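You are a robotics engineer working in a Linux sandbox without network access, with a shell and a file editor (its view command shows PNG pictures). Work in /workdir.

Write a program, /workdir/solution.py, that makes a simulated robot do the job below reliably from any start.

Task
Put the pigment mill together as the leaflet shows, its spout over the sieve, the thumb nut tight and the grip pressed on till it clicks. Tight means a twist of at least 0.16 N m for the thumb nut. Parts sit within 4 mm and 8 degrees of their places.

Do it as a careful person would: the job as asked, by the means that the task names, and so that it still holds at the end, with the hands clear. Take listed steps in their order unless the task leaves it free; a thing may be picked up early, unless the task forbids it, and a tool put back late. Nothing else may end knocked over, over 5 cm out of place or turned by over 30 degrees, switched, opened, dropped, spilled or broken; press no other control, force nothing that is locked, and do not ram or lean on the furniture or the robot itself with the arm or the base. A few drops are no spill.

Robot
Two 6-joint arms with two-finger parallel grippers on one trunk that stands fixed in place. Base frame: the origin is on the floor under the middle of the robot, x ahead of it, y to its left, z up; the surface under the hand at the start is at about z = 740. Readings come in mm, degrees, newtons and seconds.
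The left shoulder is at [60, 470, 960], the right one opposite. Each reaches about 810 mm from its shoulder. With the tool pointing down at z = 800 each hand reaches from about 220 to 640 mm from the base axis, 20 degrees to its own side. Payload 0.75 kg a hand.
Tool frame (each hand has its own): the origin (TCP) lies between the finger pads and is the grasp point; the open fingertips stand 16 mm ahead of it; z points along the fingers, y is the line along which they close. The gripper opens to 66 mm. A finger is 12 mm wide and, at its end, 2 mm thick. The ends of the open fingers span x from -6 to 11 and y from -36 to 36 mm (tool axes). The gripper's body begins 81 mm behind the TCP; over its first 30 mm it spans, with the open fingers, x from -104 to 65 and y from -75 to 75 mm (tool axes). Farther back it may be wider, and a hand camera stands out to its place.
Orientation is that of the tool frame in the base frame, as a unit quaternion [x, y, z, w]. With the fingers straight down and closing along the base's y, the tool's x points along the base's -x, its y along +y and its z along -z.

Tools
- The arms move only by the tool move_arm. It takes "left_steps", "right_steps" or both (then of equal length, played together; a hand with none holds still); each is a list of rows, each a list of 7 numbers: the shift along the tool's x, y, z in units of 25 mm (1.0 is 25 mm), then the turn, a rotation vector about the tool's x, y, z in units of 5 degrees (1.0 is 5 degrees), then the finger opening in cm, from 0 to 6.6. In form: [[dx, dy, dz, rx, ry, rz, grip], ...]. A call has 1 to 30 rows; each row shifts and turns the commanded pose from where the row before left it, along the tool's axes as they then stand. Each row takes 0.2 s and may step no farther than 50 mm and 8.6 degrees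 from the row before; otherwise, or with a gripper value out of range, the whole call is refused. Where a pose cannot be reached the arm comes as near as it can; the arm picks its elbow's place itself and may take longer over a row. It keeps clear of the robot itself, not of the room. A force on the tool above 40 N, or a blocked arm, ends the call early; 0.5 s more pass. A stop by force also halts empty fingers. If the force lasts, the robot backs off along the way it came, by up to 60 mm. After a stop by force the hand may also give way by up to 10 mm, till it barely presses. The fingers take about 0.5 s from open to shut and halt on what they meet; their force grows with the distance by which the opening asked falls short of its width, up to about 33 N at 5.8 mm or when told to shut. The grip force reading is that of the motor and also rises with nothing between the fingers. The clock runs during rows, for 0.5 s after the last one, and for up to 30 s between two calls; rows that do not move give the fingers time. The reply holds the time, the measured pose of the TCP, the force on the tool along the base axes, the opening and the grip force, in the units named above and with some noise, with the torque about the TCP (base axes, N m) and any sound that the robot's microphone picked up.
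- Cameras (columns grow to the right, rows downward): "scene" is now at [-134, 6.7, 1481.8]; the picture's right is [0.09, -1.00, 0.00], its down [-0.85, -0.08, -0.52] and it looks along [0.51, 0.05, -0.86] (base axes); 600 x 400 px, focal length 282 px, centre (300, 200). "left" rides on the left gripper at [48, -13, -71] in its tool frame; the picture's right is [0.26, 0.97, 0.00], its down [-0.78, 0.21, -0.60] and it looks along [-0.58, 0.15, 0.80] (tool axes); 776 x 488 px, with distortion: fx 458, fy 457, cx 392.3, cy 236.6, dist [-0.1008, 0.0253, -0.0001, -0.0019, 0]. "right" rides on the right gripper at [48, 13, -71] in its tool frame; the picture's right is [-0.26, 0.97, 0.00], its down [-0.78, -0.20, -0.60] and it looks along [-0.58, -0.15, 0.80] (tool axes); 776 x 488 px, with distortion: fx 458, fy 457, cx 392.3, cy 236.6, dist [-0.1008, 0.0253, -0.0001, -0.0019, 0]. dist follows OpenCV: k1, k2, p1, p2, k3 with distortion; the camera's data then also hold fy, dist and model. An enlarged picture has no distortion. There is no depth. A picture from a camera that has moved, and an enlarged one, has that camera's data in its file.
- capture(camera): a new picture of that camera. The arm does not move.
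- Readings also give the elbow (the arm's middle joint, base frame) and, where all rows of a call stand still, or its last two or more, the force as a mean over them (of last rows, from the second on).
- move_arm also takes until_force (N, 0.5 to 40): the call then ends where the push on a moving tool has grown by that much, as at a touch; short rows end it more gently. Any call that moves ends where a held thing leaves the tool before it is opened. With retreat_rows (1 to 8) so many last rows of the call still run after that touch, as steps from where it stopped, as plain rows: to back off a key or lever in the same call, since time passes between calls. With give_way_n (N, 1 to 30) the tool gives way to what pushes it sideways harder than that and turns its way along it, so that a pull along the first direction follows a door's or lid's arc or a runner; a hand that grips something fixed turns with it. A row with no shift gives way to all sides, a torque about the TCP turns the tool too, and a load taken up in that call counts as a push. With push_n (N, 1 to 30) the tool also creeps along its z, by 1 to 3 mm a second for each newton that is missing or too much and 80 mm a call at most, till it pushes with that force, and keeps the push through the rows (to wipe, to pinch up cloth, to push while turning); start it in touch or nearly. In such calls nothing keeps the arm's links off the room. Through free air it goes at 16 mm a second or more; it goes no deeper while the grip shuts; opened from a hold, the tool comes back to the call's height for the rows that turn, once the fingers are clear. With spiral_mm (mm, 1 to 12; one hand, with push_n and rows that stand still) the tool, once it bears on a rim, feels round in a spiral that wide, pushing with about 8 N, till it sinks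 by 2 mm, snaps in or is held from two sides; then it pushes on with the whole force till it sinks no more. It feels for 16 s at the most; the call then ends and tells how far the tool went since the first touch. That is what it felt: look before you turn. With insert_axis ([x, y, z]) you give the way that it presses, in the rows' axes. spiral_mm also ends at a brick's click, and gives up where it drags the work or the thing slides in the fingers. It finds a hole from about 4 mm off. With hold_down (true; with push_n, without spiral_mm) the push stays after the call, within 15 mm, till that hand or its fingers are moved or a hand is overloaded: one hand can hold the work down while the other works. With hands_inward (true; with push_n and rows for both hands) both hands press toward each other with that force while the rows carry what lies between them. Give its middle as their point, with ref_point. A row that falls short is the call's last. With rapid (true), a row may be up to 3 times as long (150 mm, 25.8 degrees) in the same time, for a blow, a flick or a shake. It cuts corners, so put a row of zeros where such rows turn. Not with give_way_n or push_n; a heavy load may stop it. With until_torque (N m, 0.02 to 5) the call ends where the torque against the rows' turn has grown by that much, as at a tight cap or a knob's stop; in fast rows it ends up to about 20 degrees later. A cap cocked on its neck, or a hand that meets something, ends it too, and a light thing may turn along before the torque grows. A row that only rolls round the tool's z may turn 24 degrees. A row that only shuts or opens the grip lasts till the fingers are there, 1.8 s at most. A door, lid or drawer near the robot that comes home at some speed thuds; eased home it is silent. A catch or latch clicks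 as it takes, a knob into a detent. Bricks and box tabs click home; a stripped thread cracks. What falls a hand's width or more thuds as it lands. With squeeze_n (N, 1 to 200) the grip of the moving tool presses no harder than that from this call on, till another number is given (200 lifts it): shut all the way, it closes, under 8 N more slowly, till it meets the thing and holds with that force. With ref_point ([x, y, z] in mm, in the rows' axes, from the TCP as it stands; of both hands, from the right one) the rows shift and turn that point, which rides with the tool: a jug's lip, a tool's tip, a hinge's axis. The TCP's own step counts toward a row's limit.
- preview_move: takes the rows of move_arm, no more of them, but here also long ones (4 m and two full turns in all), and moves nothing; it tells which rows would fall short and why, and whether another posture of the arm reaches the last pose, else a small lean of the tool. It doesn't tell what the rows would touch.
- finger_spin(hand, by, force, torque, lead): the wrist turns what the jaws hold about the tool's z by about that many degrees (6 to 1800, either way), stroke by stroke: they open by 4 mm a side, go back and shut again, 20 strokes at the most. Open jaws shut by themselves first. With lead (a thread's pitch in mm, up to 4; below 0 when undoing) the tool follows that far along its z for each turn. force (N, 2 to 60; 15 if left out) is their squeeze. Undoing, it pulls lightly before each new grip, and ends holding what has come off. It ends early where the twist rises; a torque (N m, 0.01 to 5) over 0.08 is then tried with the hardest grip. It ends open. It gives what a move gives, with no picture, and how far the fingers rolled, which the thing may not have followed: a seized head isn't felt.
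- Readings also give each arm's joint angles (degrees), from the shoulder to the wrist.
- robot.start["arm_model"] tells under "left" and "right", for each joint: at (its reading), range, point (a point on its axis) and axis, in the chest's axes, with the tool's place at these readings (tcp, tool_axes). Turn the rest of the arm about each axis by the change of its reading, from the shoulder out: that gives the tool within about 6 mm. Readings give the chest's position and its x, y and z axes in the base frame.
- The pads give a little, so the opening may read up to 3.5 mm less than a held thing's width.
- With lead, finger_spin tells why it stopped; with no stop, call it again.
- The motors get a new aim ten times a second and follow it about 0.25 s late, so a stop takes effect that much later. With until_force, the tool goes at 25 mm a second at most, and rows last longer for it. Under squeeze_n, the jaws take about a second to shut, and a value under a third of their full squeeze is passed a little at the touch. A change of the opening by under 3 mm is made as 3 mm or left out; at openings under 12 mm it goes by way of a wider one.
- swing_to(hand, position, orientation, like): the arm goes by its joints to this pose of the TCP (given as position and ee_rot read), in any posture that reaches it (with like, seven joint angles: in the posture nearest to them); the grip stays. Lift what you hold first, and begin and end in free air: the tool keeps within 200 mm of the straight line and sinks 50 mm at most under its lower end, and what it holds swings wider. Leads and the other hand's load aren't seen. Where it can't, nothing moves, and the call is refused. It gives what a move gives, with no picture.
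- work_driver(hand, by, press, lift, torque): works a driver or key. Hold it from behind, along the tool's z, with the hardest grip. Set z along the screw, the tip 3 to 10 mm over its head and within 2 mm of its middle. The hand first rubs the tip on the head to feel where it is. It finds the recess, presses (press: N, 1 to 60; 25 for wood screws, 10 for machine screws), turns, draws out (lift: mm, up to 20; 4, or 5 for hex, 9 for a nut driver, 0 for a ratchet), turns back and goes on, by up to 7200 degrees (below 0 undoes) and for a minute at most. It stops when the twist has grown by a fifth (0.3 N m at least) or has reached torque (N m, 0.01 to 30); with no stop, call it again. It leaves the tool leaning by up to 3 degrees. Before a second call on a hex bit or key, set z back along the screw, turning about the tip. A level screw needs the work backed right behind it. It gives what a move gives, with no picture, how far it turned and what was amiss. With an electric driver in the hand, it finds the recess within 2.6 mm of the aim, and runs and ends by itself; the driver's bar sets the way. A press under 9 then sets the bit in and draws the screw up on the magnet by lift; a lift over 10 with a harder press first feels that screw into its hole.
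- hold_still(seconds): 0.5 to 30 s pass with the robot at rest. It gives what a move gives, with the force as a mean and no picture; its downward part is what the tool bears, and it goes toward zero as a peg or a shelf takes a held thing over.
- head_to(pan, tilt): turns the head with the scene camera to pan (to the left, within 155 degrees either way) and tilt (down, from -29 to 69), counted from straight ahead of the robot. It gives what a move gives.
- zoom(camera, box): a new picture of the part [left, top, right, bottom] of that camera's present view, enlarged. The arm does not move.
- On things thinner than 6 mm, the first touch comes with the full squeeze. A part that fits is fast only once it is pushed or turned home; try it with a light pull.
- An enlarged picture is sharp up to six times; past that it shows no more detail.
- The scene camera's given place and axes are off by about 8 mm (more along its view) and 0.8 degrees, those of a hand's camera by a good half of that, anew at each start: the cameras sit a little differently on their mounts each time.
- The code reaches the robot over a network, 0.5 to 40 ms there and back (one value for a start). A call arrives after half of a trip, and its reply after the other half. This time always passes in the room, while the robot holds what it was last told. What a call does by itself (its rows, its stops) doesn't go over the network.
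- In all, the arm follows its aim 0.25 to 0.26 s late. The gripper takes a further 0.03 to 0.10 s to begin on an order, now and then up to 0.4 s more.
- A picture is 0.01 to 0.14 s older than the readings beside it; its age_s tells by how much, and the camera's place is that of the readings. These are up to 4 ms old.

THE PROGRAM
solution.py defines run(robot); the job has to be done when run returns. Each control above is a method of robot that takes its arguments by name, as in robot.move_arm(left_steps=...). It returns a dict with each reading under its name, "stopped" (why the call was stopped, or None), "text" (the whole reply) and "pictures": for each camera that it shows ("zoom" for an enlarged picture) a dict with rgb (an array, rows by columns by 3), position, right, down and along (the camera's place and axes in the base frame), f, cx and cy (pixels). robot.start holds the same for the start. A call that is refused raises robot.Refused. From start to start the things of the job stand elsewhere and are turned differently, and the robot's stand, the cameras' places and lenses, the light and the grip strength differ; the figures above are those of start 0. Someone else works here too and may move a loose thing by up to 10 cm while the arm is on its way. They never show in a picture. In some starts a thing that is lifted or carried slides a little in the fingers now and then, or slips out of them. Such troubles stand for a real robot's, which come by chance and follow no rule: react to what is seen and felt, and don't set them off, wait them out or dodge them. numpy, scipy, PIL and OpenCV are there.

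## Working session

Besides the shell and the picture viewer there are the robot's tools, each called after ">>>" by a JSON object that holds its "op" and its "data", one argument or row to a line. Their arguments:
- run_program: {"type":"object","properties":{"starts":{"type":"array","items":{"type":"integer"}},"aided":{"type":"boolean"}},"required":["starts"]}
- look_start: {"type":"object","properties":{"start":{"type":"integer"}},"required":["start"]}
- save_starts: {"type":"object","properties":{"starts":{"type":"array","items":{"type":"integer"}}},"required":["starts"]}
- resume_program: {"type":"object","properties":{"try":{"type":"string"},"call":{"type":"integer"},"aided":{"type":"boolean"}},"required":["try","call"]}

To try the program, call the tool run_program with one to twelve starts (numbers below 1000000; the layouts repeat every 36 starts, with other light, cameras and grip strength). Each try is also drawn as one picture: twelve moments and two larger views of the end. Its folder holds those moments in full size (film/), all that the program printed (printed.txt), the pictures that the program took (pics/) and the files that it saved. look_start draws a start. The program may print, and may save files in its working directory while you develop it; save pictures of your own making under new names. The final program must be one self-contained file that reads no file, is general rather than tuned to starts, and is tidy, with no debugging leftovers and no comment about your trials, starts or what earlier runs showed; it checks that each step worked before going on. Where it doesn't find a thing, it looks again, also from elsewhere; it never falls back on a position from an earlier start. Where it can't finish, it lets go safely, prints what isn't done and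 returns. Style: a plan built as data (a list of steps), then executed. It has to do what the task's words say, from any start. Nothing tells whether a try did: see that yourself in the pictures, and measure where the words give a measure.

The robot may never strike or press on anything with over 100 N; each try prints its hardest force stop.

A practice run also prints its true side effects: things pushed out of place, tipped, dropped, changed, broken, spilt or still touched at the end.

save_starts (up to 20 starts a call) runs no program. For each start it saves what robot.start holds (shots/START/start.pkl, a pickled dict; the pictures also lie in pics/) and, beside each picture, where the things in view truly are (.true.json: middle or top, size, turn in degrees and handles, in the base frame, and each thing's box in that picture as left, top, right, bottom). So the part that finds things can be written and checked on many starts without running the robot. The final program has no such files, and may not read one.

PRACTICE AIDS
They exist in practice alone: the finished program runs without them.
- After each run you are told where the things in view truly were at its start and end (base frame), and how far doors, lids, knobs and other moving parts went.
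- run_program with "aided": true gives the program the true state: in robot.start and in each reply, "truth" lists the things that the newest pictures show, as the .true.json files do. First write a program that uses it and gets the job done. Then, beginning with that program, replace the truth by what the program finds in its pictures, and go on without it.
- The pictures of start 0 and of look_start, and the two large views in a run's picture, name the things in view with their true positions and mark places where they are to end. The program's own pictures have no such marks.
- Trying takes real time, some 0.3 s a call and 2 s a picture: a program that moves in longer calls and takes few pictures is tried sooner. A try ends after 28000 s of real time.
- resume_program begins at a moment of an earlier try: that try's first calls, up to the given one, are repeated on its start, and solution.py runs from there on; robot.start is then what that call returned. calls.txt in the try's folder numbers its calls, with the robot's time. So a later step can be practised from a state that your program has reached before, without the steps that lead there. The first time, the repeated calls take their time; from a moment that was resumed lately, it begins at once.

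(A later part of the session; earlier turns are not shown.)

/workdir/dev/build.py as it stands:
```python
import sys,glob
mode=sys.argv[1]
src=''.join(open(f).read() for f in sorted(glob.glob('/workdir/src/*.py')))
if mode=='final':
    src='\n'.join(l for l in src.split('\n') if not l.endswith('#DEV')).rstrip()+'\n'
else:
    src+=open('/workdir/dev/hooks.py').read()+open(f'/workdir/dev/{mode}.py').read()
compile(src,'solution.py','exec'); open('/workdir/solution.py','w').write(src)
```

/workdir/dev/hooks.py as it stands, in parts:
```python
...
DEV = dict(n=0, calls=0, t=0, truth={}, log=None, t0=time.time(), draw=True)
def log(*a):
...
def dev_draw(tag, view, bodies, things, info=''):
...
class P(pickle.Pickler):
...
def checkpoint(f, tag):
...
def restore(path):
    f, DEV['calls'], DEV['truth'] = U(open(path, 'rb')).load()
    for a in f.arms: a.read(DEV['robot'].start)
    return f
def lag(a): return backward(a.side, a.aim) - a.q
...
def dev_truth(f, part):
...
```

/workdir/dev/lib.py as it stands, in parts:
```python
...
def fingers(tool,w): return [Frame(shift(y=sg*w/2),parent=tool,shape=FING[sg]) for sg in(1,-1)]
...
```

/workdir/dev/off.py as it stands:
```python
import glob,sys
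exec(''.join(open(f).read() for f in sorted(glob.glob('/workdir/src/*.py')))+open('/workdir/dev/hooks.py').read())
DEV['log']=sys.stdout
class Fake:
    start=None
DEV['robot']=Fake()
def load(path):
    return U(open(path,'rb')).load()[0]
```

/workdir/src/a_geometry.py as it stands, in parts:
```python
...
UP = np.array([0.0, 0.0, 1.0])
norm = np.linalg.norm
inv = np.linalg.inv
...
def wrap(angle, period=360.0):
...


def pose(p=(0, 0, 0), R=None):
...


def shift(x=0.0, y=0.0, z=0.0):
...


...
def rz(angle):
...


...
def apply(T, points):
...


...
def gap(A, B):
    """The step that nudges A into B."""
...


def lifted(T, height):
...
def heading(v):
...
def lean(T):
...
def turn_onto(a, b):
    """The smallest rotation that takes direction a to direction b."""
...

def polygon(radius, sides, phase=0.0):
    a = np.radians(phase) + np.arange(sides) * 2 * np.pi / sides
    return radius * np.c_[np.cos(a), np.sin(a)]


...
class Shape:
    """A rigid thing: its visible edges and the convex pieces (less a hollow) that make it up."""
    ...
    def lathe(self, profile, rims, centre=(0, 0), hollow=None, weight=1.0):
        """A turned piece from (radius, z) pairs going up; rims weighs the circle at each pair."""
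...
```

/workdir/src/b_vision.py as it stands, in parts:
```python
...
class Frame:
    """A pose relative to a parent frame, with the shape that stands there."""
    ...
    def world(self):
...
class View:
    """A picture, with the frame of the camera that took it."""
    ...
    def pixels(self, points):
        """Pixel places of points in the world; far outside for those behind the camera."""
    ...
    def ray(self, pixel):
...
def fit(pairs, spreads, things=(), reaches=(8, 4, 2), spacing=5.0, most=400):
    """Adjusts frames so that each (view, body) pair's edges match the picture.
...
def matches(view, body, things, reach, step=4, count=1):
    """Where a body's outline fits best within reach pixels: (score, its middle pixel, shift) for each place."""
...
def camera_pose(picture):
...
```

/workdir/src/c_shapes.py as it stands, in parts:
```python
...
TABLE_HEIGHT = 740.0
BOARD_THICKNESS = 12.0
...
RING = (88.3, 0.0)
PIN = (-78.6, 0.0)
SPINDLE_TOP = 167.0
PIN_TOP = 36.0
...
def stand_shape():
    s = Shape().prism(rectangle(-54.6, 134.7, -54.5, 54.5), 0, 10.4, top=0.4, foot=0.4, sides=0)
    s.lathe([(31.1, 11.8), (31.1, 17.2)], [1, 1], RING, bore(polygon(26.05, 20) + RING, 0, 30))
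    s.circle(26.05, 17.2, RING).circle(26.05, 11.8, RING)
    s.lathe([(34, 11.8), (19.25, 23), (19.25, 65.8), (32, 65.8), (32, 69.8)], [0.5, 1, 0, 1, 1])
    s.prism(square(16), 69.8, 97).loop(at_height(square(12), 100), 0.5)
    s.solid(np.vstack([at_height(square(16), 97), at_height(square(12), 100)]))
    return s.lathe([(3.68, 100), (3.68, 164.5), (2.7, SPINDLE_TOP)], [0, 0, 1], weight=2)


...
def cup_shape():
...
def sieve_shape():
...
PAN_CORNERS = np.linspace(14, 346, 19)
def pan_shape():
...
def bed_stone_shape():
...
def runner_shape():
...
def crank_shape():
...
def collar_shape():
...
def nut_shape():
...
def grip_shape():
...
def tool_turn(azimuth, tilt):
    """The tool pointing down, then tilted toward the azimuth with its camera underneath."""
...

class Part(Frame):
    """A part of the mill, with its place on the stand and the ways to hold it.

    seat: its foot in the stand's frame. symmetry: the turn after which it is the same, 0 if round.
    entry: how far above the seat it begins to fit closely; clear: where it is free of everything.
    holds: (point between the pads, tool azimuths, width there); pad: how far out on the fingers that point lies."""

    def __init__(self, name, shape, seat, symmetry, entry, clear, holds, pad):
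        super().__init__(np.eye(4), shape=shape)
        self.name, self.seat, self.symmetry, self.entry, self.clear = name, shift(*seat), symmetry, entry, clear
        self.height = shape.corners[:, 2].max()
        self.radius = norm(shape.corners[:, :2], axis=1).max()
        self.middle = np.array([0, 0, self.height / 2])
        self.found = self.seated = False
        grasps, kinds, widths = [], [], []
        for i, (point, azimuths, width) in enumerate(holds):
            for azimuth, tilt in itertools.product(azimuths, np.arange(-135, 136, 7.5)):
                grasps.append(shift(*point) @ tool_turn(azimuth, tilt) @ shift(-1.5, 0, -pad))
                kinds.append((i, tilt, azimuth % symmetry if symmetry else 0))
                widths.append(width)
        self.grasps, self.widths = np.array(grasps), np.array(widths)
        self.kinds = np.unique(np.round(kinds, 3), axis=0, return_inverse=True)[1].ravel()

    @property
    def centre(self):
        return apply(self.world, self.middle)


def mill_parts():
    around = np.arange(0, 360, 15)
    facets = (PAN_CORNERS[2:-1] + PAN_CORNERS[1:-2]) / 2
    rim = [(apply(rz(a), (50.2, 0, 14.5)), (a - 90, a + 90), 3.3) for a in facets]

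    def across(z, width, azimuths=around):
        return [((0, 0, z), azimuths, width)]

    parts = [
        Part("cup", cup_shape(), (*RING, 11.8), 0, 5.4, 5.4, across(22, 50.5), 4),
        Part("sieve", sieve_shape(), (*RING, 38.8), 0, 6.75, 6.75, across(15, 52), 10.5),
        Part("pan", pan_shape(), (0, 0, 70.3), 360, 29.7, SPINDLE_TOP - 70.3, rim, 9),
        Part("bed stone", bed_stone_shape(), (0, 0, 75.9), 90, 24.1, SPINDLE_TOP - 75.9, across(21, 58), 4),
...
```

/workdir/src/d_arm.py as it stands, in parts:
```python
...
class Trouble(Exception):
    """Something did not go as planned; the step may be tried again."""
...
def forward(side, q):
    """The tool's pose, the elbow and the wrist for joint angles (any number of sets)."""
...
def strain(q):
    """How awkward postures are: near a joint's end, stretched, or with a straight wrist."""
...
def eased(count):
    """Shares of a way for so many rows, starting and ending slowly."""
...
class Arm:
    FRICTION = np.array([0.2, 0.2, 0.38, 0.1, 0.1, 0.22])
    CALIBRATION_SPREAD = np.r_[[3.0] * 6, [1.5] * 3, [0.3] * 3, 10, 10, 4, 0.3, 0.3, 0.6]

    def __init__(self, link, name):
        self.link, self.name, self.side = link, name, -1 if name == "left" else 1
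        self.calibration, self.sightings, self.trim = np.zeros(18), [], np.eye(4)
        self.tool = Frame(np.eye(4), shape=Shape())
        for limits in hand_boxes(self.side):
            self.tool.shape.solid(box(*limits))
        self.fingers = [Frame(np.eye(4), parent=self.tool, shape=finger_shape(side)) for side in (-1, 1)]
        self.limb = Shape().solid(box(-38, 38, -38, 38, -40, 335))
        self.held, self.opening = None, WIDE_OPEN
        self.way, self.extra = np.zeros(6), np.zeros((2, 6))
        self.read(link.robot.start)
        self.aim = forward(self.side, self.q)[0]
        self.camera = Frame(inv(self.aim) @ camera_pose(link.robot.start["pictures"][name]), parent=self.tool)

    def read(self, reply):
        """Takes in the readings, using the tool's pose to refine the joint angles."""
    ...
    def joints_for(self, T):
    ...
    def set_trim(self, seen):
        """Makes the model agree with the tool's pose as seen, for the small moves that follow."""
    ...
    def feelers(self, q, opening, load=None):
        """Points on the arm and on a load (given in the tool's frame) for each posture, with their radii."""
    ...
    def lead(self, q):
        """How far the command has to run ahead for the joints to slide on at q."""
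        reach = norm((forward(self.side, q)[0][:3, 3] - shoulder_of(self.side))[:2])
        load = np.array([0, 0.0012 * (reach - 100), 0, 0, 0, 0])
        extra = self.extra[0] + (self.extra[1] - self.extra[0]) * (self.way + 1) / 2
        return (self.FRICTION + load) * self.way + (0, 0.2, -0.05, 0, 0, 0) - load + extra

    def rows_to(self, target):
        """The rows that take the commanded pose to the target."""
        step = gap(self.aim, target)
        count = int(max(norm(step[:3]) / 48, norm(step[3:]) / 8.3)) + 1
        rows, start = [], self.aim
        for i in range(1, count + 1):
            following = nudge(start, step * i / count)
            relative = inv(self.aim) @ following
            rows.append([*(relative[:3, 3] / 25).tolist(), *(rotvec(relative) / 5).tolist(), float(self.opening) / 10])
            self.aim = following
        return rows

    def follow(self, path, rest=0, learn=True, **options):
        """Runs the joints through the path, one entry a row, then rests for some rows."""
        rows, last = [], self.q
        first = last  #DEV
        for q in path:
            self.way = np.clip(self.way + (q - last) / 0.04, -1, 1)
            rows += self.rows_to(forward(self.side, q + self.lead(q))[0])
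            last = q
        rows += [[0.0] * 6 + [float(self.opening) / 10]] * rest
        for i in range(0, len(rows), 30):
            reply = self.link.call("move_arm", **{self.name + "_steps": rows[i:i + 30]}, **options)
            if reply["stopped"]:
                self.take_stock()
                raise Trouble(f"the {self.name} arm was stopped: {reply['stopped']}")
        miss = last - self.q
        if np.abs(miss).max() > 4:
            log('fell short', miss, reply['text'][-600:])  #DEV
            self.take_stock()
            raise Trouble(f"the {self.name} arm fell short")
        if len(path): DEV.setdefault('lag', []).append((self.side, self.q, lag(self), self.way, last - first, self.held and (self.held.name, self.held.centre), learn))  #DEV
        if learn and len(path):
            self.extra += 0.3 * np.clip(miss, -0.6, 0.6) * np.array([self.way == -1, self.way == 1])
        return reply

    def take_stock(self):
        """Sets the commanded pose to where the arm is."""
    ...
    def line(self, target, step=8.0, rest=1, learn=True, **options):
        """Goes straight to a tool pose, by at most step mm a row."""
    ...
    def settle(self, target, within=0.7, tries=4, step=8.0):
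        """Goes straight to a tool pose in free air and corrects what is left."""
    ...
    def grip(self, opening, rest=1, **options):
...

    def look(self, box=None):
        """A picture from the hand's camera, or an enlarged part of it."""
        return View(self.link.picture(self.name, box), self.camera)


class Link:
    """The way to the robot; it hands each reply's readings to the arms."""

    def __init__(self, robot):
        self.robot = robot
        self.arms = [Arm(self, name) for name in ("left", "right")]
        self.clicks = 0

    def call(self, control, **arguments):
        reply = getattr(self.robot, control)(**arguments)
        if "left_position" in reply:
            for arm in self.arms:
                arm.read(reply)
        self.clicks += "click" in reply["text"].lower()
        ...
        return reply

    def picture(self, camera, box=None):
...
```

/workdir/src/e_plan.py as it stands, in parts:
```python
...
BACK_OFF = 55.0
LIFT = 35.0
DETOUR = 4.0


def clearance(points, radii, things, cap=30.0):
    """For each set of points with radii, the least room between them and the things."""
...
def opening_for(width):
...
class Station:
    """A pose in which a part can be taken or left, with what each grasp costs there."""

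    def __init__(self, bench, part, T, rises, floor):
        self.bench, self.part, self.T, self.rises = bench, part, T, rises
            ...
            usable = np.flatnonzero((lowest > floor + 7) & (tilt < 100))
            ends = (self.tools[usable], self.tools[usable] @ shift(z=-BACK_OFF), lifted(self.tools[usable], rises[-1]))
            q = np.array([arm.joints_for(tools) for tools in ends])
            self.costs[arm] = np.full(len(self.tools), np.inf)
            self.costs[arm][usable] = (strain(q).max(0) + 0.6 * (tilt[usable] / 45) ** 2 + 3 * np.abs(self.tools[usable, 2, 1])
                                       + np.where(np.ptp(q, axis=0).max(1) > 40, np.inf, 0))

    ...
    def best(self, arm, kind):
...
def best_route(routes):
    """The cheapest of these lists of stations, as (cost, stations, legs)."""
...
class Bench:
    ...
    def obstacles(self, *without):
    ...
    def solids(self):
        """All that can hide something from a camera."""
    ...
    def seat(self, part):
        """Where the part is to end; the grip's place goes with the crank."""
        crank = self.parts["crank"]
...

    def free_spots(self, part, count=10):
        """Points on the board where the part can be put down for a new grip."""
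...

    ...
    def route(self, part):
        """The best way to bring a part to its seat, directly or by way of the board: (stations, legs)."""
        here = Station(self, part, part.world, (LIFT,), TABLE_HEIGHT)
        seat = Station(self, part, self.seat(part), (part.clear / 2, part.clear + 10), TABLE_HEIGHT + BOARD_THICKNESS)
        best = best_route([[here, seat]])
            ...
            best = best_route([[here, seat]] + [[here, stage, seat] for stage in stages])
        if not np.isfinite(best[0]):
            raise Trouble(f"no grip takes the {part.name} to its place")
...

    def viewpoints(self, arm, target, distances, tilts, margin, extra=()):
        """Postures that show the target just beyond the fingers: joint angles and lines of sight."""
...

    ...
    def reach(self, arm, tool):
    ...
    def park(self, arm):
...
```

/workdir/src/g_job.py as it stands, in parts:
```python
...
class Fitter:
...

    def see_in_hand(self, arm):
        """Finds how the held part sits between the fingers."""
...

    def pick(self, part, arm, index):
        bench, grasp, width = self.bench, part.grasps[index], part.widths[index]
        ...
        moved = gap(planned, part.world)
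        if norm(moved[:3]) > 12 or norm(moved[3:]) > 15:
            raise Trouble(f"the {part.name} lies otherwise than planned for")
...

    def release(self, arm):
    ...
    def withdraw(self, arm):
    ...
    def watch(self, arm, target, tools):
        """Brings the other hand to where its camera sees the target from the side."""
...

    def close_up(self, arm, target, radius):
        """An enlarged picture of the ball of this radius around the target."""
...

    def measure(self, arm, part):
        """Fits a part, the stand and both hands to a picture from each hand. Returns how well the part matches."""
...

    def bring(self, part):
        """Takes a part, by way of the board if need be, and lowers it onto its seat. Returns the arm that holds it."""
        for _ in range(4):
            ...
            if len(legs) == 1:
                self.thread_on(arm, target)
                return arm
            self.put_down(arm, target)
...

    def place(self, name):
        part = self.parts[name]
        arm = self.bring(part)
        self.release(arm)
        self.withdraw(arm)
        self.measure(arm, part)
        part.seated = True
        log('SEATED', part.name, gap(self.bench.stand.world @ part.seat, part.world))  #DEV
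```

```bash
cd /workdir && cat > dev/ed.py <<'EOF'
class Ed:
    def __init__(s,p): s.p='/workdir/'+p; s.s=open(s.p).read()
    def rep(s,a,b):
        assert s.s.count(a)==1,(s.s.count(a),a); s.s=s.s.replace(a,b); return s
    def between(s,a,b,new):
        assert s.s.count(a)==1,(s.s.count(a),a); i=s.s.index(a); j=len(s.s) if b is None else s.s.index(b,i+1); s.s=s.s[:i]+new+s.s[j:]; return s
    def __enter__(s): return s
    def __exit__(s,t,*a):
        if t is None: open(s.p,'w').write(s.s)
EOF
cp -r src /tmp/src_old && python3 - <<'EOF'
import sys; sys.path.insert(0,'/workdir/dev')
from ed import Ed
with Ed('src/d_arm.py') as e:
    e.rep('''    FRICTION = np.array([0.2, 0.2, 0.38, 0.1, 0.1, 0.22])
''','''    # Each joint's lag in degrees: a fixed share and a share for each metre of the lever that gravity has on it.
    SAG = np.array([[0, 0.04, -0.1, 0.15, -0.06, 0], [0, -2.5, -1.1, -3.0, -2.5, 0]])
    FRICTION = np.array([[0.26, -0.15, 0.1, 0.14, 0.1, 0.36], [0, 1.73, 1.0, 0, 0, 0]])
    SAG_PER_KG = np.array([0, -2.7, -3.0, -7.0, -3.5, 0])
''')
    e.between('''        reach = norm((forward''','''    def rows_to''','''        heights = forward(self.side, q + np.eye(7, 6, -1))[0][:, 2, 3]
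        lever = (heights[0] - heights[1:]) / np.radians(1000)
        sag = self.SAG[0] + lever * (self.SAG[1] + self.SAG_PER_KG * (self.held.mass if self.held else 0))
        friction = np.maximum(self.FRICTION[0] + np.abs(lever) * self.FRICTION[1], 0.1)
        return sag + friction * self.way + self.extra[0] + (self.extra[1] - self.extra[0]) * (self.way + 1) / 2

''')
    e.rep('''0.3 * np.clip(miss, -0.6, 0.6) * np.array([self.way == -1, self.way == 1])''','''np.clip(miss, -0.5, 0.5) * (np.abs(self.way) == 1) * (0.16 + 0.08 * np.outer((-1, 1), self.way))''')
    e.rep('''        self.camera = Frame(inv(self.aim) @ camera_pose(link.robot.start["pictures"][name]), parent=self.tool)
''','''        picture = link.robot.start["pictures"][name]
        self.camera = Frame(inv(self.aim) @ camera_pose(picture), parent=self.tool)
        self.lens = View(picture, self.camera)
''')
    e.between('''    def look(self, box=None):''','''class Link''','''    def look(self):
        return View(self.link.picture(self.name), self.camera)

    def close_up(self, target, radius):
        """An enlarged picture of the ball of this radius around the target."""
        size = self.lens.size
        half = min(radius * self.lens.f[0] / norm(target - self.camera.world[:3, 3]) / size[1], 0.5) * size
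        middle = np.clip(self.lens.pixels(target), half, size - half)
        return View(self.link.picture(self.name, np.r_[middle - half, middle + half]), self.camera)


''')
    e.rep('''        self.limb = Shape()''','''        self.limb = Shape()''')
with Ed('src/c_shapes.py') as e:
    e.between('''class Part(Frame):''',None,'''class Part(Frame):
    """A part of the mill, with its place on the stand and the ways to hold it.

    seat: its foot in the stand's frame. base: the part that locates it there, if not the stand.
    symmetry: the turn after which it is the same, 0 if round. play: how far it can sit off its seat (mm, degrees).
    entry: how far above the seat it begins to fit closely; clear: where it is free of everything.
    holds: (point between the pads, tool azimuths, width there); pad: how far out on the fingers that point lies."""

    def __init__(self, name, shape, mass, seat, base, symmetry, play, entry, clear, holds, pad):
        super().__init__(np.eye(4), shape=shape)
        self.name, self.mass, self.seat, self.base = name, mass, shift(*seat), base
        self.symmetry, self.play, self.entry, self.clear = symmetry, play, entry, clear
        self.height = shape.corners[:, 2].max()
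        self.radius = norm(shape.corners[:, :2], axis=1).max()
        self.middle = np.array([0, 0, self.height / 2])
        self.found = self.seated = False
        grasps, kinds, widths = [], [], []
        for i, (point, azimuths, width) in enumerate(holds):
            for azimuth, tilt in itertools.product(azimuths, np.arange(-135, 136, 7.5)):
                grasps.append(shift(*point) @ tool_turn(azimuth, tilt) @ shift(-1.5, 0, -pad))
                kinds.append((i, tilt, azimuth % symmetry if symmetry else 0))
                widths.append(width)
        self.grasps, self.widths = np.array(grasps), np.array(widths)
        self.kinds = np.unique(np.round(kinds, 3), axis=0, return_inverse=True)[1].ravel()

    @property
    def centre(self):
        return apply(self.world, self.middle)

    def nearest(self, target):
        """The target, turned about its axis as far toward the part's present turn as its symmetry allows."""
        yaw = twist(inv(target) @ self.world)
        return target @ rz(round(yaw / self.symmetry) * self.symmetry if self.symmetry else yaw)


def mill_parts():
    facets = (PAN_CORNERS[2:-1] + PAN_CORNERS[1:-2]) / 2
    rim = [(apply(rz(a), (50.2, 0, 14.5)), (a - 90, a + 90), 3.3) for a in facets]

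    def across(z, width, azimuths=range(0, 360, 15)):
        return [((0, 0, z), azimuths, width)]

    def spindle(z):
        return SPINDLE_TOP - z

    parts = [
        Part("cup", cup_shape(), 0.04, (*RING, 11.8), None, 0, (0.5, 1), 5.4, 5.4, across(22, 50.5), 4),
        Part("sieve", sieve_shape(), 0.04, (*RING, 38.5), "cup", 0, (1.0, 1), 7.1, 7.1, across(15, 52), 10.5),
        Part("pan", pan_shape(), 0.15, (0, 0, 70.3), None, 360, (0.3, 2), 29.7, spindle(70.3), rim, 9),
        Part("bed stone", bed_stone_shape(), 0.22, (0, 0, 75.7), None, 90, (0.25, 1), 24.3, spindle(75.7), across(21, 58), 4),
        Part("runner stone", runner_shape(), 0.2, (0, 0, 107), None, 90, (0.4, 3), spindle(107), spindle(107), across(15, 58), 7),
        Part("crank", crank_shape(), 0.15, (0, 0, 131), "runner stone", 360, (0.7, 3), 9.85, spindle(131), across(9.5, 38, (0, 180)), 12),
        Part("collar", collar_shape(), 0.09, (0, 0, 143), None, 0, (0.35, 1), spindle(143), spindle(143), across(9.5, 34), 12),
        Part("thumb nut", nut_shape(), 0.07, (0, 0, 157), None, 30, (0.2, 5), spindle(157), spindle(157), across(11.5, 31.5, range(15, 360, 30)), 10.5),
        Part("grip", grip_shape(), 0.02, (*PIN, 142.7), "crank", 0, (0.7, 1), PIN_TOP - 11.7, PIN_TOP - 11.7, across(18, 22), 9),
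    ]
    return {part.name: part for part in parts}


''')
    e.rep('''    return s.lathe([(3.68, 100), (3.68, 164.5), (2.7, SPINDLE_TOP)], [0, 0, 1], weight=2)''','''    return s.lathe([(3.68, 100), (3.68, 164.7), (2.6, SPINDLE_TOP)], [0, 0, 2], weight=2.5)''')
with Ed('src/a_geometry.py') as e:
    e.rep('''def polygon(''','''def twist(T):
    """A pose's turn about its z axis, once that is set upright."""
    return heading((turn_onto(T[:3, 2], UP) @ T)[:3, 0])


def polygon(''')
with Ed('src/e_plan.py') as e:
    e.between('''        """Where the part is to end''','''    def free_spots''','''        """Where the part is to end, going by the part that locates it."""
        base = self.parts.get(part.base)
        if base is not None and base.seated:
            return base.world @ inv(base.seat) @ part.seat
        return self.stand.world @ part.seat

    def set_seated(self, part):
        """Takes the part to be on its seat, turned as it was last seen."""
        seat = self.stand.world @ part.seat
        yaw = wrap(twist(inv(seat) @ part.world), part.symmetry) if part.symmetry else 0
        part.T, part.parent, part.seated = (self.seat(part) if part.name == "grip" else seat @ rz(yaw)), None, True

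''')
with Ed('src/g_job.py') as e:
    e.between('''    def see_in_hand''','''    def pick''','''    def see_in_hand(self, arm, view=None):
        """Finds how the held part sits between the fingers."""
        part, view, things = arm.held, view or arm.look(), self.bench.solids()
        expected, results = part.T, []
        pixel, distance = view.pixels(part.centre), norm(part.centre - view.frame.world[:3, 3])
        for offset in [(0, 0)] + [offset for _, _, offset in matches(view, part, things, 50, count=2)]:
            part.T = pose((view.ray(pixel + offset) - view.ray(pixel)) @ arm.tool.T[:3, :3] * distance) @ expected
            fit([(view, part)], {part: (3, 1, 3, 4, 7, 4)}, things, (20, 14, 9, 6))
            results.append((fit([(view, part)], {part: (1.5, 2.5)}, things, (4, 3, 2))[0][0], part.T))
        score, part.T = max(results, key=lambda result: result[0])
        dev_draw('hand ' + part.name, view, [part], things, (score, gap(expected, part.T)))  #DEV
        return score

''')
    e.between('''    def close_up''','''    def bring''','''    def measure(self, arm, part, rough=False):
        """Fits a part, the mill and both hands to a picture from each hand. Returns how well the part matches."""
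        bench, watcher = self.bench, self.bench.other(arm)
        views = [arm.look(), watcher.close_up(part.world[:3, 3] - 20 * UP, 85)]
        seated = [other for other in self.parts.values() if other.seated and other is not part]
        for other in seated:
            bench.set_seated(other)
        things = bench.solids()
        pairs = [(view, body) for body in [part, bench.stand] + seated for view in views]
        before = [frame.T for frame in (arm.tool, watcher.tool, part)]  #DEV
        if rough:
            if arm.held is part:
                self.see_in_hand(arm, views[0])
            fit(pairs, {arm.tool: (2.5, 0.4), watcher.tool: (3, 0.5), part: (0.7, 1.0)}, things, (22, 15, 10), spacing=9)
        spreads = {other: (other.play[0],) * 2 + (0.25, 0.3, 0.3, other.play[1]) for other in seated}
        scores = fit(pairs, {arm.tool: (1.0, 0.2), watcher.tool: (1.5, 0.3), part: (1.0, 1.5), **spreads}, things, (8, 5, 3, 2))
        for view in views: dev_draw('measure ' + part.name, view, [part, bench.stand] + seated, things, (np.array(scores)[:, 0], *[gap(T, f.T) for T, f in zip(before, (arm.tool, watcher.tool, part))]) if view is views[0] else '')  #DEV
        for hand in self.arms:
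            hand.set_trim(hand.tool.T)
        return max(scores[0][0], scores[1][0])

    def align(self, arm, height, within):
        """Brings the held part over its seat, at this height, by what both cameras see."""
        part = arm.held
        for attempt in range(4):
            believed = part.world
            if self.measure(arm, part, rough=attempt == 0) < 0.35:
                raise Trouble(f"the {part.name} is not seen in the hand")
            goal = part.nearest(lifted(self.bench.seat(part), height))
            miss, surprise = gap(part.world, goal), gap(believed, part.world)
            log(' align', miss, 'surprise', surprise, dev_truth(self, part))  #DEV
            if norm(miss[:2]) < within and abs(miss[2]) < 3.5 and norm(miss[3:]) < 1.5:
                return
            arm.settle(goal @ inv(part.T), within, tries=2, step=5)
            if norm(surprise[:3]) < within / 2 and norm(miss[:3]) < 6:
                return

    def stir(self, arm, target, radius, turn):
        """Leads the held part round the target in a spiral, turning it to and fro, so that it finds its way in."""
        t = np.linspace(0, 1, 20)
        size = np.minimum(np.minimum(0.35 + t, 6 * (1 - t)), 1)
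        tools = [target @ shift(*(s * radius * np.array([np.cos(a), np.sin(a)]))) @ rz(s * turn * np.sin(0.7 * a)) @ inv(arm.held.T)
                 for s, a in zip(size, 6 * np.pi * t)]
        arm.follow(arm.joints_for(np.array(tools)), learn=False)

    def lower(self, arm, target, floor, tight=()):
        """Lowers the held part till it is floor mm above the target, gently at the heights where the fit gets tight.

        Returns the height that it got to."""
        part, target, stalls = arm.held, arm.held.nearest(target), 0

        def height():
            return part.world[2, 3] - target[2, 3]

        while height() > floor + 1.2 and stalls < 3:
            start = height()
            aim = max([floor - 2.5, start - 20] + [min(level, start) - 4.5 - stalls for level in tight if start > level - 5])
            arm.line(lifted(target, aim) @ inv(part.T), step=4, rest=0, learn=False)
            log('  lower', round(aim, 1), gap(lifted(target, aim), part.world))  #DEV
            if height() > max(aim + 3, floor + 1.2):
                self.stir(arm, lifted(target, aim), 1.5 + 0.75 * stalls, 2 + stalls if part.symmetry else 0)
                log('  stirred', gap(lifted(target, aim), part.world))  #DEV
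            stalls = stalls + 1 if height() > start - 1.5 else 0
        return height()

    def put_down(self, arm, target):
        part = arm.held
        self.bench.reach(arm, lifted(target, LIFT) @ inv(part.T))
        self.see_in_hand(arm)
        arm.settle(lifted(part.nearest(target), 7) @ inv(part.T), within=1.5, tries=2)
        arm.line(lifted(part.nearest(target), -3) @ inv(part.T), step=3, rest=0, learn=False)
        self.release(arm)
        part.T = part.nearest(pose((*part.T[:2, 3], target[2, 3]), target[:3, :3]))
        self.withdraw(arm)

    def hover(self, arm, seat):
        """Brings the held part over its seat, and the other hand to where it can watch."""
        part = arm.held
        tools = [lifted(seat, rise) @ inv(part.T) for rise in (part.entry, part.clear + 25, 0)]
        self.bench.reach(arm, lifted(seat, part.clear + 18) @ inv(part.T))
        self.watch(arm, lifted(seat, part.entry)[:3, 3], tools + [tools[-1] @ shift(z=-BACK_OFF)])
        if part.clear > part.entry:
            self.align(arm, part.clear + 10, 2.5)
            arm.line(lifted(part.nearest(self.bench.seat(part)), part.entry + 7) @ inv(part.T), step=7)

    def offset(self, part):
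        """How far a part is off its seat: (mm, degrees)."""
        miss = gap(part.world, part.nearest(self.bench.seat(part)))
        return norm(miss[:3]), norm(miss[3:])

    def thread_on(self, arm):
        """Lowers the held part onto its seat."""
        part = arm.held
        for _ in range(5):
            self.align(arm, part.entry + 5, 1.2)
            height = self.lower(arm, self.bench.seat(part), 0, tight=(part.entry,))
            self.measure(arm, part, rough=True)
            log('height', height, self.offset(part))  #DEV
            if self.offset(part)[0] < 3:
                return
            arm.line(lifted(arm.tool.T, part.entry + 5 - height), step=4, rest=2, learn=False)
        raise Trouble(f"the {part.name} does not go on")

''')
    e.rep('''                self.thread_on(arm, target)
''','''                self.hover(arm, target)
''')
    e.rep('''by way of the board if need be, and lowers it onto its seat.''','''by way of the board if need be, and holds it over its seat.''')
    e.between('''    def place(self''',None,'''    def place(self, name):
        part = self.parts[name]
        arm = self.bring(part)
        self.thread_on(arm)
        self.release(arm)
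        self.withdraw(arm)
        self.measure(arm, part, rough=True)
        log('SEATED', part.name, gap(part.nearest(self.bench.stand.world @ part.seat), part.world))  #DEV
        self.bench.set_seated(part)


''')
with Ed('dev/hooks.py') as e:
    e.rep('''    for a in f.arms: a.read(DEV['robot'].start)
''','''    fresh = mill_parts()
    for n, p in f.parts.items():
        p.__dict__.update({k: v for k, v in fresh[n].__dict__.items() if k not in ('T', 'parent', 'found', 'seated')})
    f.bench.stand.shape = stand_shape()
    for a in f.arms:
        a.read(DEV['robot'].start)
        if not hasattr(a, 'lens'):
            import json
            a.lens = View(dict(json.load(open(os.path.dirname(path) + f'/pics/000_{a.name}.json')), rgb=np.zeros((488, 776, 3), np.uint8)), a.camera); a.extra[:] = 0
''')
EOF
cat > /tmp/a.py <<'EOF'
exec(open('/workdir/dev/off.py').read())
f=load('runs/016_start18/ck_collar.pkl'); b=f.bench; P=mill_parts(); nut=P['thumb nut']
az=np.arange(-180,540,5)
for x in (474,524,574):
  for y in (-160,-80,0,40,120,190):
    out=[]
    for arm in f.arms:
        arm.calibration[:]=0; arm.trim=np.eye(4); best=[]
        for tilt in (0,15,30,45,60,75):
            r=0
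            for sg in (1,-1):
                tools=np.array([shift(x,y,752+162+11.5)@tool_turn(a,sg*tilt)@shift(-1.5,0,-10.5) for a in az])
                q=arm.joints_for(tools); ok=(q[:,2]>45)&(strain(q)<2.5); ok[1:]&=np.abs(np.diff(q,axis=0)).max(1)<15
                n=m=0
                for o in ok: n=n+1 if o else 0; m=max(m,n)
                r=max(r,5*(m-1))
            best.append(r)
        out.append(best)
    print(x,y,out)
EOF
python3 /tmp/a.py
```

```text
474 -160 [[0, 0, 0, 0, 0, 10], [330, 260, 215, 90, 85, 90]]
474 -80 [[0, 0, 0, 55, 30, 35], [0, 140, 155, 70, 65, 75]]
474 0 [[0, 0, 90, 50, 50, 60], [0, 0, 90, 55, 50, 60]]
474 40 [[0, 65, 125, 60, 60, 65], [0, 0, 35, 90, 40, 50]]
474 120 [[330, 200, 185, 80, 80, 80], [0, 0, 0, 0, 20, 25]]
474 190 [[330, 320, 240, 95, 90, 90], [0, 0, 0, 0, 0, 0]]
524 -160 [[0, 0, 0, 0, 0, 0], [0, 160, 165, 75, 70, 75]]
524 -80 [[0, 0, 0, 0, 20, 30], [0, 20, 110, 60, 55, 60]]
524 0 [[0, 0, 20, 90, 40, 45], [0, 0, 20, 90, 40, 45]]
524 40 [[0, 0, 80, 55, 50, 55], [0, 0, 0, 55, 30, 35]]
524 120 [[0, 110, 145, 65, 65, 70], [0, 0, 0, 0, 5, 15]]
524 190 [[330, 195, 185, 80, 75, 80], [0, 0, 0, 0, 0, 0]]
574 -160 [[0, 0, 0, 0, 0, 0], [0, 55, 120, 60, 60, 65]]
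574 -80 [[0, 0, 0, 0, 0, 10], [0, 0, 60, 100, 45, 55]]
574 0 [[0, 0, 0, 45, 30, 35], [0, 0, 0, 45, 30, 35]]
574 40 [[0, 0, 0, 80, 35, 45], [0, 0, 0, 0, 20, 25]]
574 120 [[0, 0, 95, 55, 50, 60], [0, 0, 0, 0, 0, 0]]
574 190 [[0, 100, 135, 60, 65, 70], [0, 0, 0, 0, 0, 0]]
```

```bash
cd /workdir && python3 - <<'EOF'
import sys; sys.path.insert(0,'/workdir/dev')
from ed import Ed
with Ed('src/c_shapes.py') as e:
    e.rep('(0, 0, 157), None, 30, (0.2, 5)','(0, 0, 157), None, 0, (0.2, 5)')
with Ed('src/e_plan.py') as e:
    e.rep('''    def __init__(self, bench, part, T, rises, floor):''','''    def __init__(self, bench, part, T, rises, floor, turn=0.0):''')
    e.rep('''            ends = (self.tools[usable], self.tools[usable] @ shift(z=-BACK_OFF), lifted(self.tools[usable], rises[-1]))
''','''            tools = self.tools[usable]
            ends = [tools, tools @ shift(z=-BACK_OFF), lifted(tools, rises[-1])] + [T @ rz(turn) @ inv(T) @ tools] * bool(turn)
''')
    e.rep('''np.where(np.ptp(q, axis=0).max(1) > 40, np.inf, 0))''','''np.where(np.ptp(q, axis=0).max(1) > 40 + 2 * abs(turn), np.inf, 0))''')
    e.between('''        seat = Station(self, part, self.seat(part)''','''        if not np.isfinite(best[0]):''','''        turn, yaws = (-FIRST_STROKE, (0, 10, 20)) if part.name == "thumb nut" else (0, (0,))
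        seats = [Station(self, part, self.seat(part) @ rz(yaw), (part.clear / 2, part.clear + 10), TABLE_HEIGHT + BOARD_THICKNESS, turn)
                 for yaw in yaws]
        direct = [[here, seat] for seat in seats]
        best = best_route(direct)
        if best[0] > DETOUR + 1:
            stages = self.stages(part, lying=part.name == "grip" or lean(part.world) > 130)
            best = best_route(direct + [[here, stage, seat] for stage in stages for seat in seats])
''')
    e.rep('''DETOUR = 4.0
''','''DETOUR = 4.0
FIRST_STROKE = 40.0
''')
    e.rep('''    def viewpoints(self''','''    def stroke(self, arm, part, foot, tilt):
        """The longest clockwise arc of tool poses, 5 degrees apart, in which the arm can turn a part standing at foot."""
        grasps = np.array([shift(z=part.hold) @ tool_turn(azimuth, tilt) @ shift(-1.5, 0, -part.pad) for azimuth in range(720, 0, -5)])
        q = arm.joints_for(foot @ grasps)
        good = (strain(q) < 2.5) & (np.abs(np.diff(q, axis=0, prepend=q[:1])).max(1) < 14)
        if good.any():
            good[good] = clearance(*arm.feelers(q[good], opening_for(part.widths[0])), self.obstacles(part), cap=3.0) > 2
        ends = np.flatnonzero(np.diff(np.r_[0, good, 0])).reshape(-1, 2)
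        first, last = max(ends, key=np.ptp, default=(0, 0))
        return grasps[first:last]

    def viewpoints(self''')
with Ed('src/c_shapes.py') as e:
    e.rep('''        self.found = self.seated = False
''','''        self.hold, self.pad = holds[0][0][2], pad
        self.found = self.seated = False
''')
with Ed('src/g_job.py') as e:
    e.rep("norm(moved[3:]) > 15","norm(moved[3:]) > 20")
EOF
cat > dev/r.py <<'EOF'
def rd(arm):
    r=DEV['last']; return np.array(r[arm.name+'_force']), np.array(r[arm.name+'_ft_torque']), r[arm.name+'_width'], r[arm.name+'_grasp_force']
def body(robot):
    f=restore('/workdir/runs/016_start18/ck_collar.pkl'); b=f.bench
    part=f.parts['thumb nut']
    arm=f.bring(part)
    f.align(arm, part.entry+5, 1.0); f.align(arm, part.entry+5, 1.0)
    checkpoint(f,'above')
    h=f.lower(arm,b.seat(part),0,tight=(part.entry,)); log('h',h,rd(arm))
    f.measure(arm,part,rough=True); log('off',gap(part.nearest(b.seat(part)),part.world),dev_truth(f,part))
    checkpoint(f,'on')
    for a in f.arms:
        log(a.name,[(t,5*len(b.stroke(a,part,b.seat(part),t))) for t in (-45,-37.5,-30,-22,0,22,30,37.5,45)])
    h=(inv(b.seat(part))@part.world)[2,3]
    T=lifted(part.nearest(b.seat(part)),h-3)
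    path=arm.joints_for(np.array([T@rz(-a)@inv(part.T) for a in 45*eased(10)]))
    arm.follow(path,rest=1,learn=False); log('turned',rd(arm))
    f.measure(arm,part,rough=True); log('off',gap(part.nearest(b.seat(part)),part.world),dev_truth(f,part))
    checkpoint(f,'turned')
    f.release(arm); f.measure(arm,part,rough=True); log('off',gap(part.nearest(b.seat(part)),part.world),dev_truth(f,part))
    checkpoint(f,'released')
EOF
python3 dev/build.py r && cat > /tmp/a.py <<'EOF'
exec(open('/workdir/dev/off.py').read())
import json
class R:
    start=None
f=load('runs/016_start18/ck_collar.pkl'); b=f.bench
fresh=mill_parts()
for n, p in f.parts.items(): p.__dict__.update({k: v for k, v in fresh[n].__dict__.items() if k not in ('T', 'parent', 'found', 'seated')})
part=f.parts['thumb nut']; t=time.time(); st,legs=b.route(part); print(time.time()-t)
for a in f.arms:
    log(a.name,[(t,5*len(b.stroke(a,part,b.seat(part),t))) for t in (-45,-37.5,-30,-22,0,22,30,37.5,45)]); print(a.lead(a.q))
EOF
python3 /tmp/a.py
```

```text
[0 0s 1] route thumb nut 2.54 [(np.float64(2.54), 'right')] [array([ 375.7 , -212.55,  751.42]), array([525.38,  43.74, 909.  ])]
0.4034688472747803
[0 0s 1] left [(-45, 60), (-37.5, 55), (-30, 50), (-22, 30), (0, 0), (22, 70), (30, 100), (37.5, 120), (45, 60)]
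[-0.56 -3.66 -0.12  0.53 -0.35 -0.52]
[0 0s 1] right [(-45, 35), (-37.5, 15), (-30, 0), (-22, 0), (0, 0), (22, 0), (30, 0), (37.5, 40), (45, 70)]
[ 0.42 -1.48 -1.99  0.03 -0.29  0.51]
```

>>> {"op": "resume_program", "data": {
  "try": "016_start18",
  "call": 454,
  "aided": true
}}

```text
start 18: the program ran to its end; ended at 695 s after 38 calls; force stops 0; side effects: none; picture: runs/018_start18/film.png
truly, at the start (base frame, mm): china cup middle [394.0, -352.0, 769.0], turned -166.0 degrees; brass sieve middle [400.0, -91.0, 762.0], turned -92.0 degrees; copper pan middle [647.0, 357.0, 763.0], turned 53.0 degrees; grey bed stone middle [403.0, 403.0, 768.0], turned 168.0 degrees; red runner stone middle [446.0, 313.0, 769.0], turned -115.0 degrees; crank arm middle [589.0, -253.0, 780.0], turned -90.0 degrees; brass collar middle [523.0, 376.0, 759.0], turned 18.0 degrees; thumb nut middle [372.0, -215.0, 760.0], turned -120.0 degrees; wooden grip middle [387.0, -159.0, 765.0], turned 49.0 degrees; mill stand middle [524.0, 0.0, 835.0], turned -90.0 degrees; mill work board middle [494.0, 5.0, 751.0], turned -90.0 degrees
truly, at the end (base frame, mm): china cup middle [524.0, -48.0, 781.0], turned -45.0 degrees; brass sieve middle [524.0, -49.0, 801.0], turned -61.0 degrees; copper pan middle [524.0, 27.0, 833.0], turned -90.0 degrees; grey bed stone middle [524.0, 40.0, 843.0], turned 92.0 degrees; red runner stone middle [523.0, 40.0, 876.0], turned 1.0 degrees; crank arm middle [522.0, 58.0, 901.0], turned -89.0 degrees; brass collar middle [523.0, 40.0, 902.0], turned -108.0 degrees; thumb nut middle [524.0, 40.0, 925.0], turned 128.0 degrees; wooden grip middle [392.0, -163.0, 765.0], turned -30.0 degrees; mill stand middle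 [524.0, 0.0, 835.0], turned -90.0 degrees; mill work board middle [494.0, 5.0, 751.0], turned -90.0 degrees; mill leaflet middle [798.0, -22.0, 873.0], turned -88.0 degrees
```

```bash
cd /workdir && cat runs/018_start18/log.txt | cut -c1-260
```

```text
[454 0s 785] route thumb nut 2.54 [(np.float64(2.54), 'right')] [array([ 375.7 , -212.55,  751.42]), array([525.38,  43.74, 909.  ])]
[454 0s 785]  grasp right z [-0.52  0.5  -0.69] -> [ 0.3   0.64 -0.71] q [  22.46   43.41   96.09   37.78   69.98 -138.24] [ 45.8   46.51  53.96  17.22  38.7  -30.83]
[458 638s 797] #1 spot thumb nut 0.78 [-0.48 -1.4   0.9  -0.85 -0.91  0.6 ]
[458 638s 797]    true [ 255. -152.    8.] yaw -30 tilt 0 | mine [ 256.8  -151.65    8.86] yaw -29.0 tilt 0.1
[460 640s 799] #2 spot thumb nut 0.8 [-0.15  0.2   0.07  0.01 -0.09  0.35]
[460 640s 799]    true [ 255. -152.    8.] yaw -30 tilt 0 | mine [ 256.6  -151.81    8.93] yaw -28.6 tilt 0.1
[461 642s 801]   settle [-1.72  1.83  0.09 -0.14  0.12  0.07]
[462 643s 802]   settle [ 0.11  0.86 -0.02 -0.01 -0.21 -0.04]
[463 644s 803] width 30.1
[465 646s 807] #3 hand thumb nut 0.77 [ 0.16 -0.09 -0.11  0.04 -0.12 -0.45]
[467 656s 820] watch 2.67 hidden 0.25 sight [ 0.72 -0.57 -0.4 ] dist 210.0
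[470 660s 828] #4 hand thumb nut 0.77 [ 0.15 -0.16  0.01 -0.34  0.28 -0.64]
[470 660s 828] #5 measure thumb nut [0.77 0.53 0.5  0.58 0.   0.   0.   0.87 0.   0.72 0.   0.86 0.   0.82 0.77 0.73 0.8  0.77] [ 0.31  0.55  0.49 -0.41 -0.33 -1.25] [ 0.63  0.19 -0.47  0.03 -0.15 -0.21] [ 0.15 -0.15  0.03 -0.27  0.3  -0.51]
[470 660s 828]  align [  1.01  -0.31 -13.76   0.68   0.34  -0.  ] surprise [ 0.65  0.21  0.34 -0.75 -0.35 -0.69] true [ -1.  -1. 193.] yaw -101 tilt 0 | mine [ -0.42  -1.06 194.31] yaw -100.5 tilt 0.8
[471 663s 831]   settle [-0.77  1.61 -0.32  0.14  0.18  0.18]
[472 664s 832]   settle [ 0.03  0.08 -0.25  0.07  0.26 -0.15]
[474 664s 834] #7 measure thumb nut [0.73 0.56 0.51 0.47 0.   0.   0.   0.91 0.   0.75 0.   0.86 0.   0.83 0.76 0.74 0.69 0.77] [-0.1   0.91 -0.06 -0.03 -0.02  0.08] [-0.28  0.72 -0.26 -0.09 -0.04 -0.15] [ 0.12  0.05 -0.24 -0.2   0.02 -0.11]
[474 664s 834]  align [ 0.22 -0.59 -0.28  0.09  0.21 -0.  ] surprise [-0.26  0.69  0.02 -0.02  0.05  0.3 ] true [  0.   0. 180.] yaw -100 tilt 0 | mine [ -0.61  -0.25 180.83] yaw -100.0 tilt 0.2
[476 664s 837] #9 hand thumb nut 0.75 [-0.12 -0.06  0.22  0.11 -0.04 -0.03]
[476 664s 837] #10 measure thumb nut [0.74 0.57 0.41 0.48 0.   0.   0.   0.89 0.   0.75 0.   0.86 0.   0.82 0.78 0.73 0.68 0.75] [ 0.21 -0.28  0.05 -0.07 -0.21 -0.28] [ 0.92 -0.19  0.33  0.08  0.12 -0.19] [-0.03  0.    0.05  0.   -0.    0.02]
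[476 664s 837]  align [-0.12 -0.33 -0.32  0.15  0.42 -0.  ] surprise [ 0.34 -0.26  0.04 -0.06 -0.21 -0.29] true [  0.   0. 180.] yaw -100 tilt 0 | mine [ -0.35   0.06 180.87] yaw -100.3 tilt 0.4
[476 664s 837] CHECKPOINT above 476
[477 667s 842]   lower 5.5 [ 0.21  0.72  3.13  0.43 -0.52  0.19]
[478 672s 855]   stirred [ 0.02  0.61  3.18  0.24 -0.33  0.12]
[479 673s 857]   lower 4.2 [-0.02  0.73  4.53  0.44 -0.32  0.07]
[480 678s 870]   stirred [-0.15  0.61  4.53  0.3  -0.42 -0.03]
[481 679s 873]   lower 3.2 [ 0.17  0.76  5.44  0.42 -0.4   0.25]
[482 683s 885]   stirred [-0.64  0.21  5.46  0.18 -0.35 -0.05]
[483 684s 888]   lower 2.2 [-0.4   0.34  6.46  0.24 -0.32 -0.01]
[484 689s 900]   stirred [-0.3   0.73  6.41  0.49 -0.39  0.09]
[484 689s 900] h 8.592784887012954 (array([12.3, 13. , -0.6]), array([-0.27,  0.04, -0.03]), 29.8, 31.5)
[486 689s 902] #12 hand thumb nut 0.72 [ 0.61 -0.12 -0.68 -2.36  0.9  -3.11]
[486 689s 902] #13 measure thumb nut [0.71 0.56 0.54 0.44 0.   0.   0.   0.86 0.   0.74 0.   0.86 0.   0.83 0.71 0.73 0.67 0.77] [ 0.56 -0.41 -0.26  0.15 -0.14 -0.15] [ 0.34  0.58 -0.17 -0.03 -0.13 -0.43] [ 0.68 -0.07 -0.82 -2.77  0.89 -3.35]
[486 689s 902] off [-0.08 -0.61  8.43 -0.31 -0.57  0.  ] true [  0.   0. 174.] yaw -97 tilt 0 | mine [  0.56  -0.17 173.98] yaw -96.0 tilt 0.6
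[486 689s 902] CHECKPOINT on 486
[486 689s 903] left [(-45, 55), (-37.5, 55), (-30, 45), (-22, 15), (0, 0), (22, 55), (30, 95), (37.5, 110), (45, 60)]
[486 689s 903] right [(-45, 35), (-37.5, 15), (-30, 0), (-22, 0), (0, 0), (22, 0), (30, 0), (37.5, 35), (45, 70)]
[487 693s 914] turned (array([ -8.5, -15.2,   1.4]), array([0.47, 0.27, 0.68]), 29.8, 31.6)
[489 693s 916] #15 hand thumb nut 0.76 [-0.03 -0.23  0.46  2.03 -0.13  0.54]
[489 693s 917] #16 measure thumb nut [0.76 0.4  0.6  0.44 0.   0.   0.   0.87 0.   0.73 0.   0.85 0.   0.82 0.7  0.71 0.76 0.77] [ 0.04 -0.22  0.14 -0.35  0.2  -0.68] [ 0.36 -0.26 -0.28  0.11  0.12 -0.2 ] [-0.   -0.24  0.41  2.16 -0.13  0.68]
[489 693s 917] off [ 0.61 -0.23  8.19 -0.69 -0.4   0.  ] true [  0.   0. 173.] yaw -142 tilt 0 | mine [  0.13   0.55 173.74] yaw -144.0 tilt 0.8
[489 693s 917] CHECKPOINT turned 489
[492 695s 924] #18 measure thumb nut [0.75 0.54 0.56 0.52 0.   0.   0.   0.89 0.   0.74 0.   0.86 0.   0.8  0.71 0.72 0.8  0.77] [-0.19 -0.01  0.01 -0.02  0.03 -0.34] [ 0.16  0.05 -0.02 -0.   -0.08 -0.15] [-0.13 -0.05  0.01 -0.04  0.01 -0.19]
[492 695s 924] off [ 0.48 -0.28  8.19 -0.73 -0.39  0.  ] true [  0.   0. 173.] yaw -142 tilt 0 | mine [  0.18   0.42 173.74] yaw -144.2 tilt 0.8
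[492 695s 924] CHECKPOINT released 492
```

```bash
cd /workdir
python3 - <<'EOF'
import sys; sys.path.insert(0,'/workdir/dev')
from ed import Ed
with Ed('src/d_arm.py') as e:
    e.rep('''            if reply["stopped"]:
                self.take_stock()
''','''            if reply["stopped"] and "until_torque" in options:
                return reply
            if reply["stopped"]:
                self.take_stock()
''')
EOF
cat > dev/r.py <<'EOF'
def rd(arm):
    r=DEV['last']; return np.array(r[arm.name+'_force']), np.array(r[arm.name+'_ft_torque']), r[arm.name+'_width'], r[arm.name+'_grasp_force']
def body(robot):
    f=restore('/workdir/runs/016_start18/ck_collar.pkl'); b=f.bench
    part=f.parts['thumb nut']
    arm=f.bring(part)
    f.align(arm, part.entry+5, 1.0)
    T=lifted(part.nearest(b.seat(part)),5)
    arm.line(T@inv(part.T),step=4,rest=0,learn=False); f.stir(arm,T,1.5,0)
    f.measure(arm,part,rough=True); log('off',gap(part.nearest(b.seat(part)),part.world),dev_truth(f,part))
    path=arm.joints_for(np.array([T@rz(-a)@inv(part.T) for a in 45*eased(10)]))
    arm.follow(path,rest=1,learn=False); log('turned',rd(arm))
    f.release(arm); f.withdraw(arm); f.measure(arm,part,rough=True); log('off',gap(part.nearest(b.seat(part)),part.world),dev_truth(f,part))
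    arcs=[(a,b.stroke(a,part,lifted(b.seat(part),4),t)) for a in f.arms for t in (-45,-37.5,0,15,22,30,37.5,45)]
    new,arc=max(arcs,key=lambda x:len(x[1])); log(new.name,len(arc))
    def foot(): return pose(np.r_[b.seat(part)[:2,3],part.world[2,3]],b.seat(part)[:3,:3])
    b.park(arm); arm=new; arm.opening=52
    b.reach(arm,foot()@arc[0]@shift(z=-BACK_OFF))
    f.watch(arm,part.centre,[foot()@g for g in arc[::5]]+[foot()@arc[0]@shift(z=-BACK_OFF)])
    f.measure(arm,part,rough=True); arm.settle(foot()@arc[0],1.2,2)
    f.measure(arm,part); checkpoint(f,'begin')
    stops=0
    for k in range(34):
        h=(inv(b.seat(part))@part.world)[2,3]
        if h<1.3: break
        q=arm.joints_for(foot()@arc); n=len(q)-1
        rows=int(n*5/7.8)+2; idx=np.interp(np.linspace(0,1,rows+1)[1:],[0,1],[0,n]); 
        def along(u): return np.array([np.interp(u,np.arange(n+1),q[:,j]) for j in range(6)]).T
        arm.grip(0,rest=2); t0=rd(arm)
        r=arm.follow(along(idx),learn=False,until_torque=0.3); log('stroke',k,r['stopped'],t0,rd(arm),gap(foot()@arc[-1],arm.tool.T))
        arm.grip(44,rest=1)
        if r['stopped']:
            arm.take_stock(); u0=np.abs(q-arm.q).sum(1).argmin(); idx=idx[idx<=u0+1]
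        arm.follow(along(np.r_[idx[::-1][1:],0]),rest=1,learn=False); log(' back',gap(foot()@arc[0],arm.tool.T))
        f.measure(arm,part); log('off',gap(part.nearest(b.seat(part)),part.world),dev_truth(f,part))
    checkpoint(f,'near')
    for k in range(7):
        q=arm.joints_for(foot()@arc); arm.grip(0,rest=6,squeeze_n=8); log('light',rd(arm))
        for i in range(2,len(q),2):
            arm.follow(q[i-1:i+1],learn=False); log('  ',i*5,rd(arm),gap(foot()@arc[i],arm.tool.T))
        arm.grip(44,rest=2); arm.follow(q[::-1],rest=1,learn=False)
        f.measure(arm,part); log('off',gap(part.nearest(b.seat(part)),part.world),dev_truth(f,part)); checkpoint(f,f'light{k}')
EOF
python3 dev/build.py r
```

```text
(no output)
```

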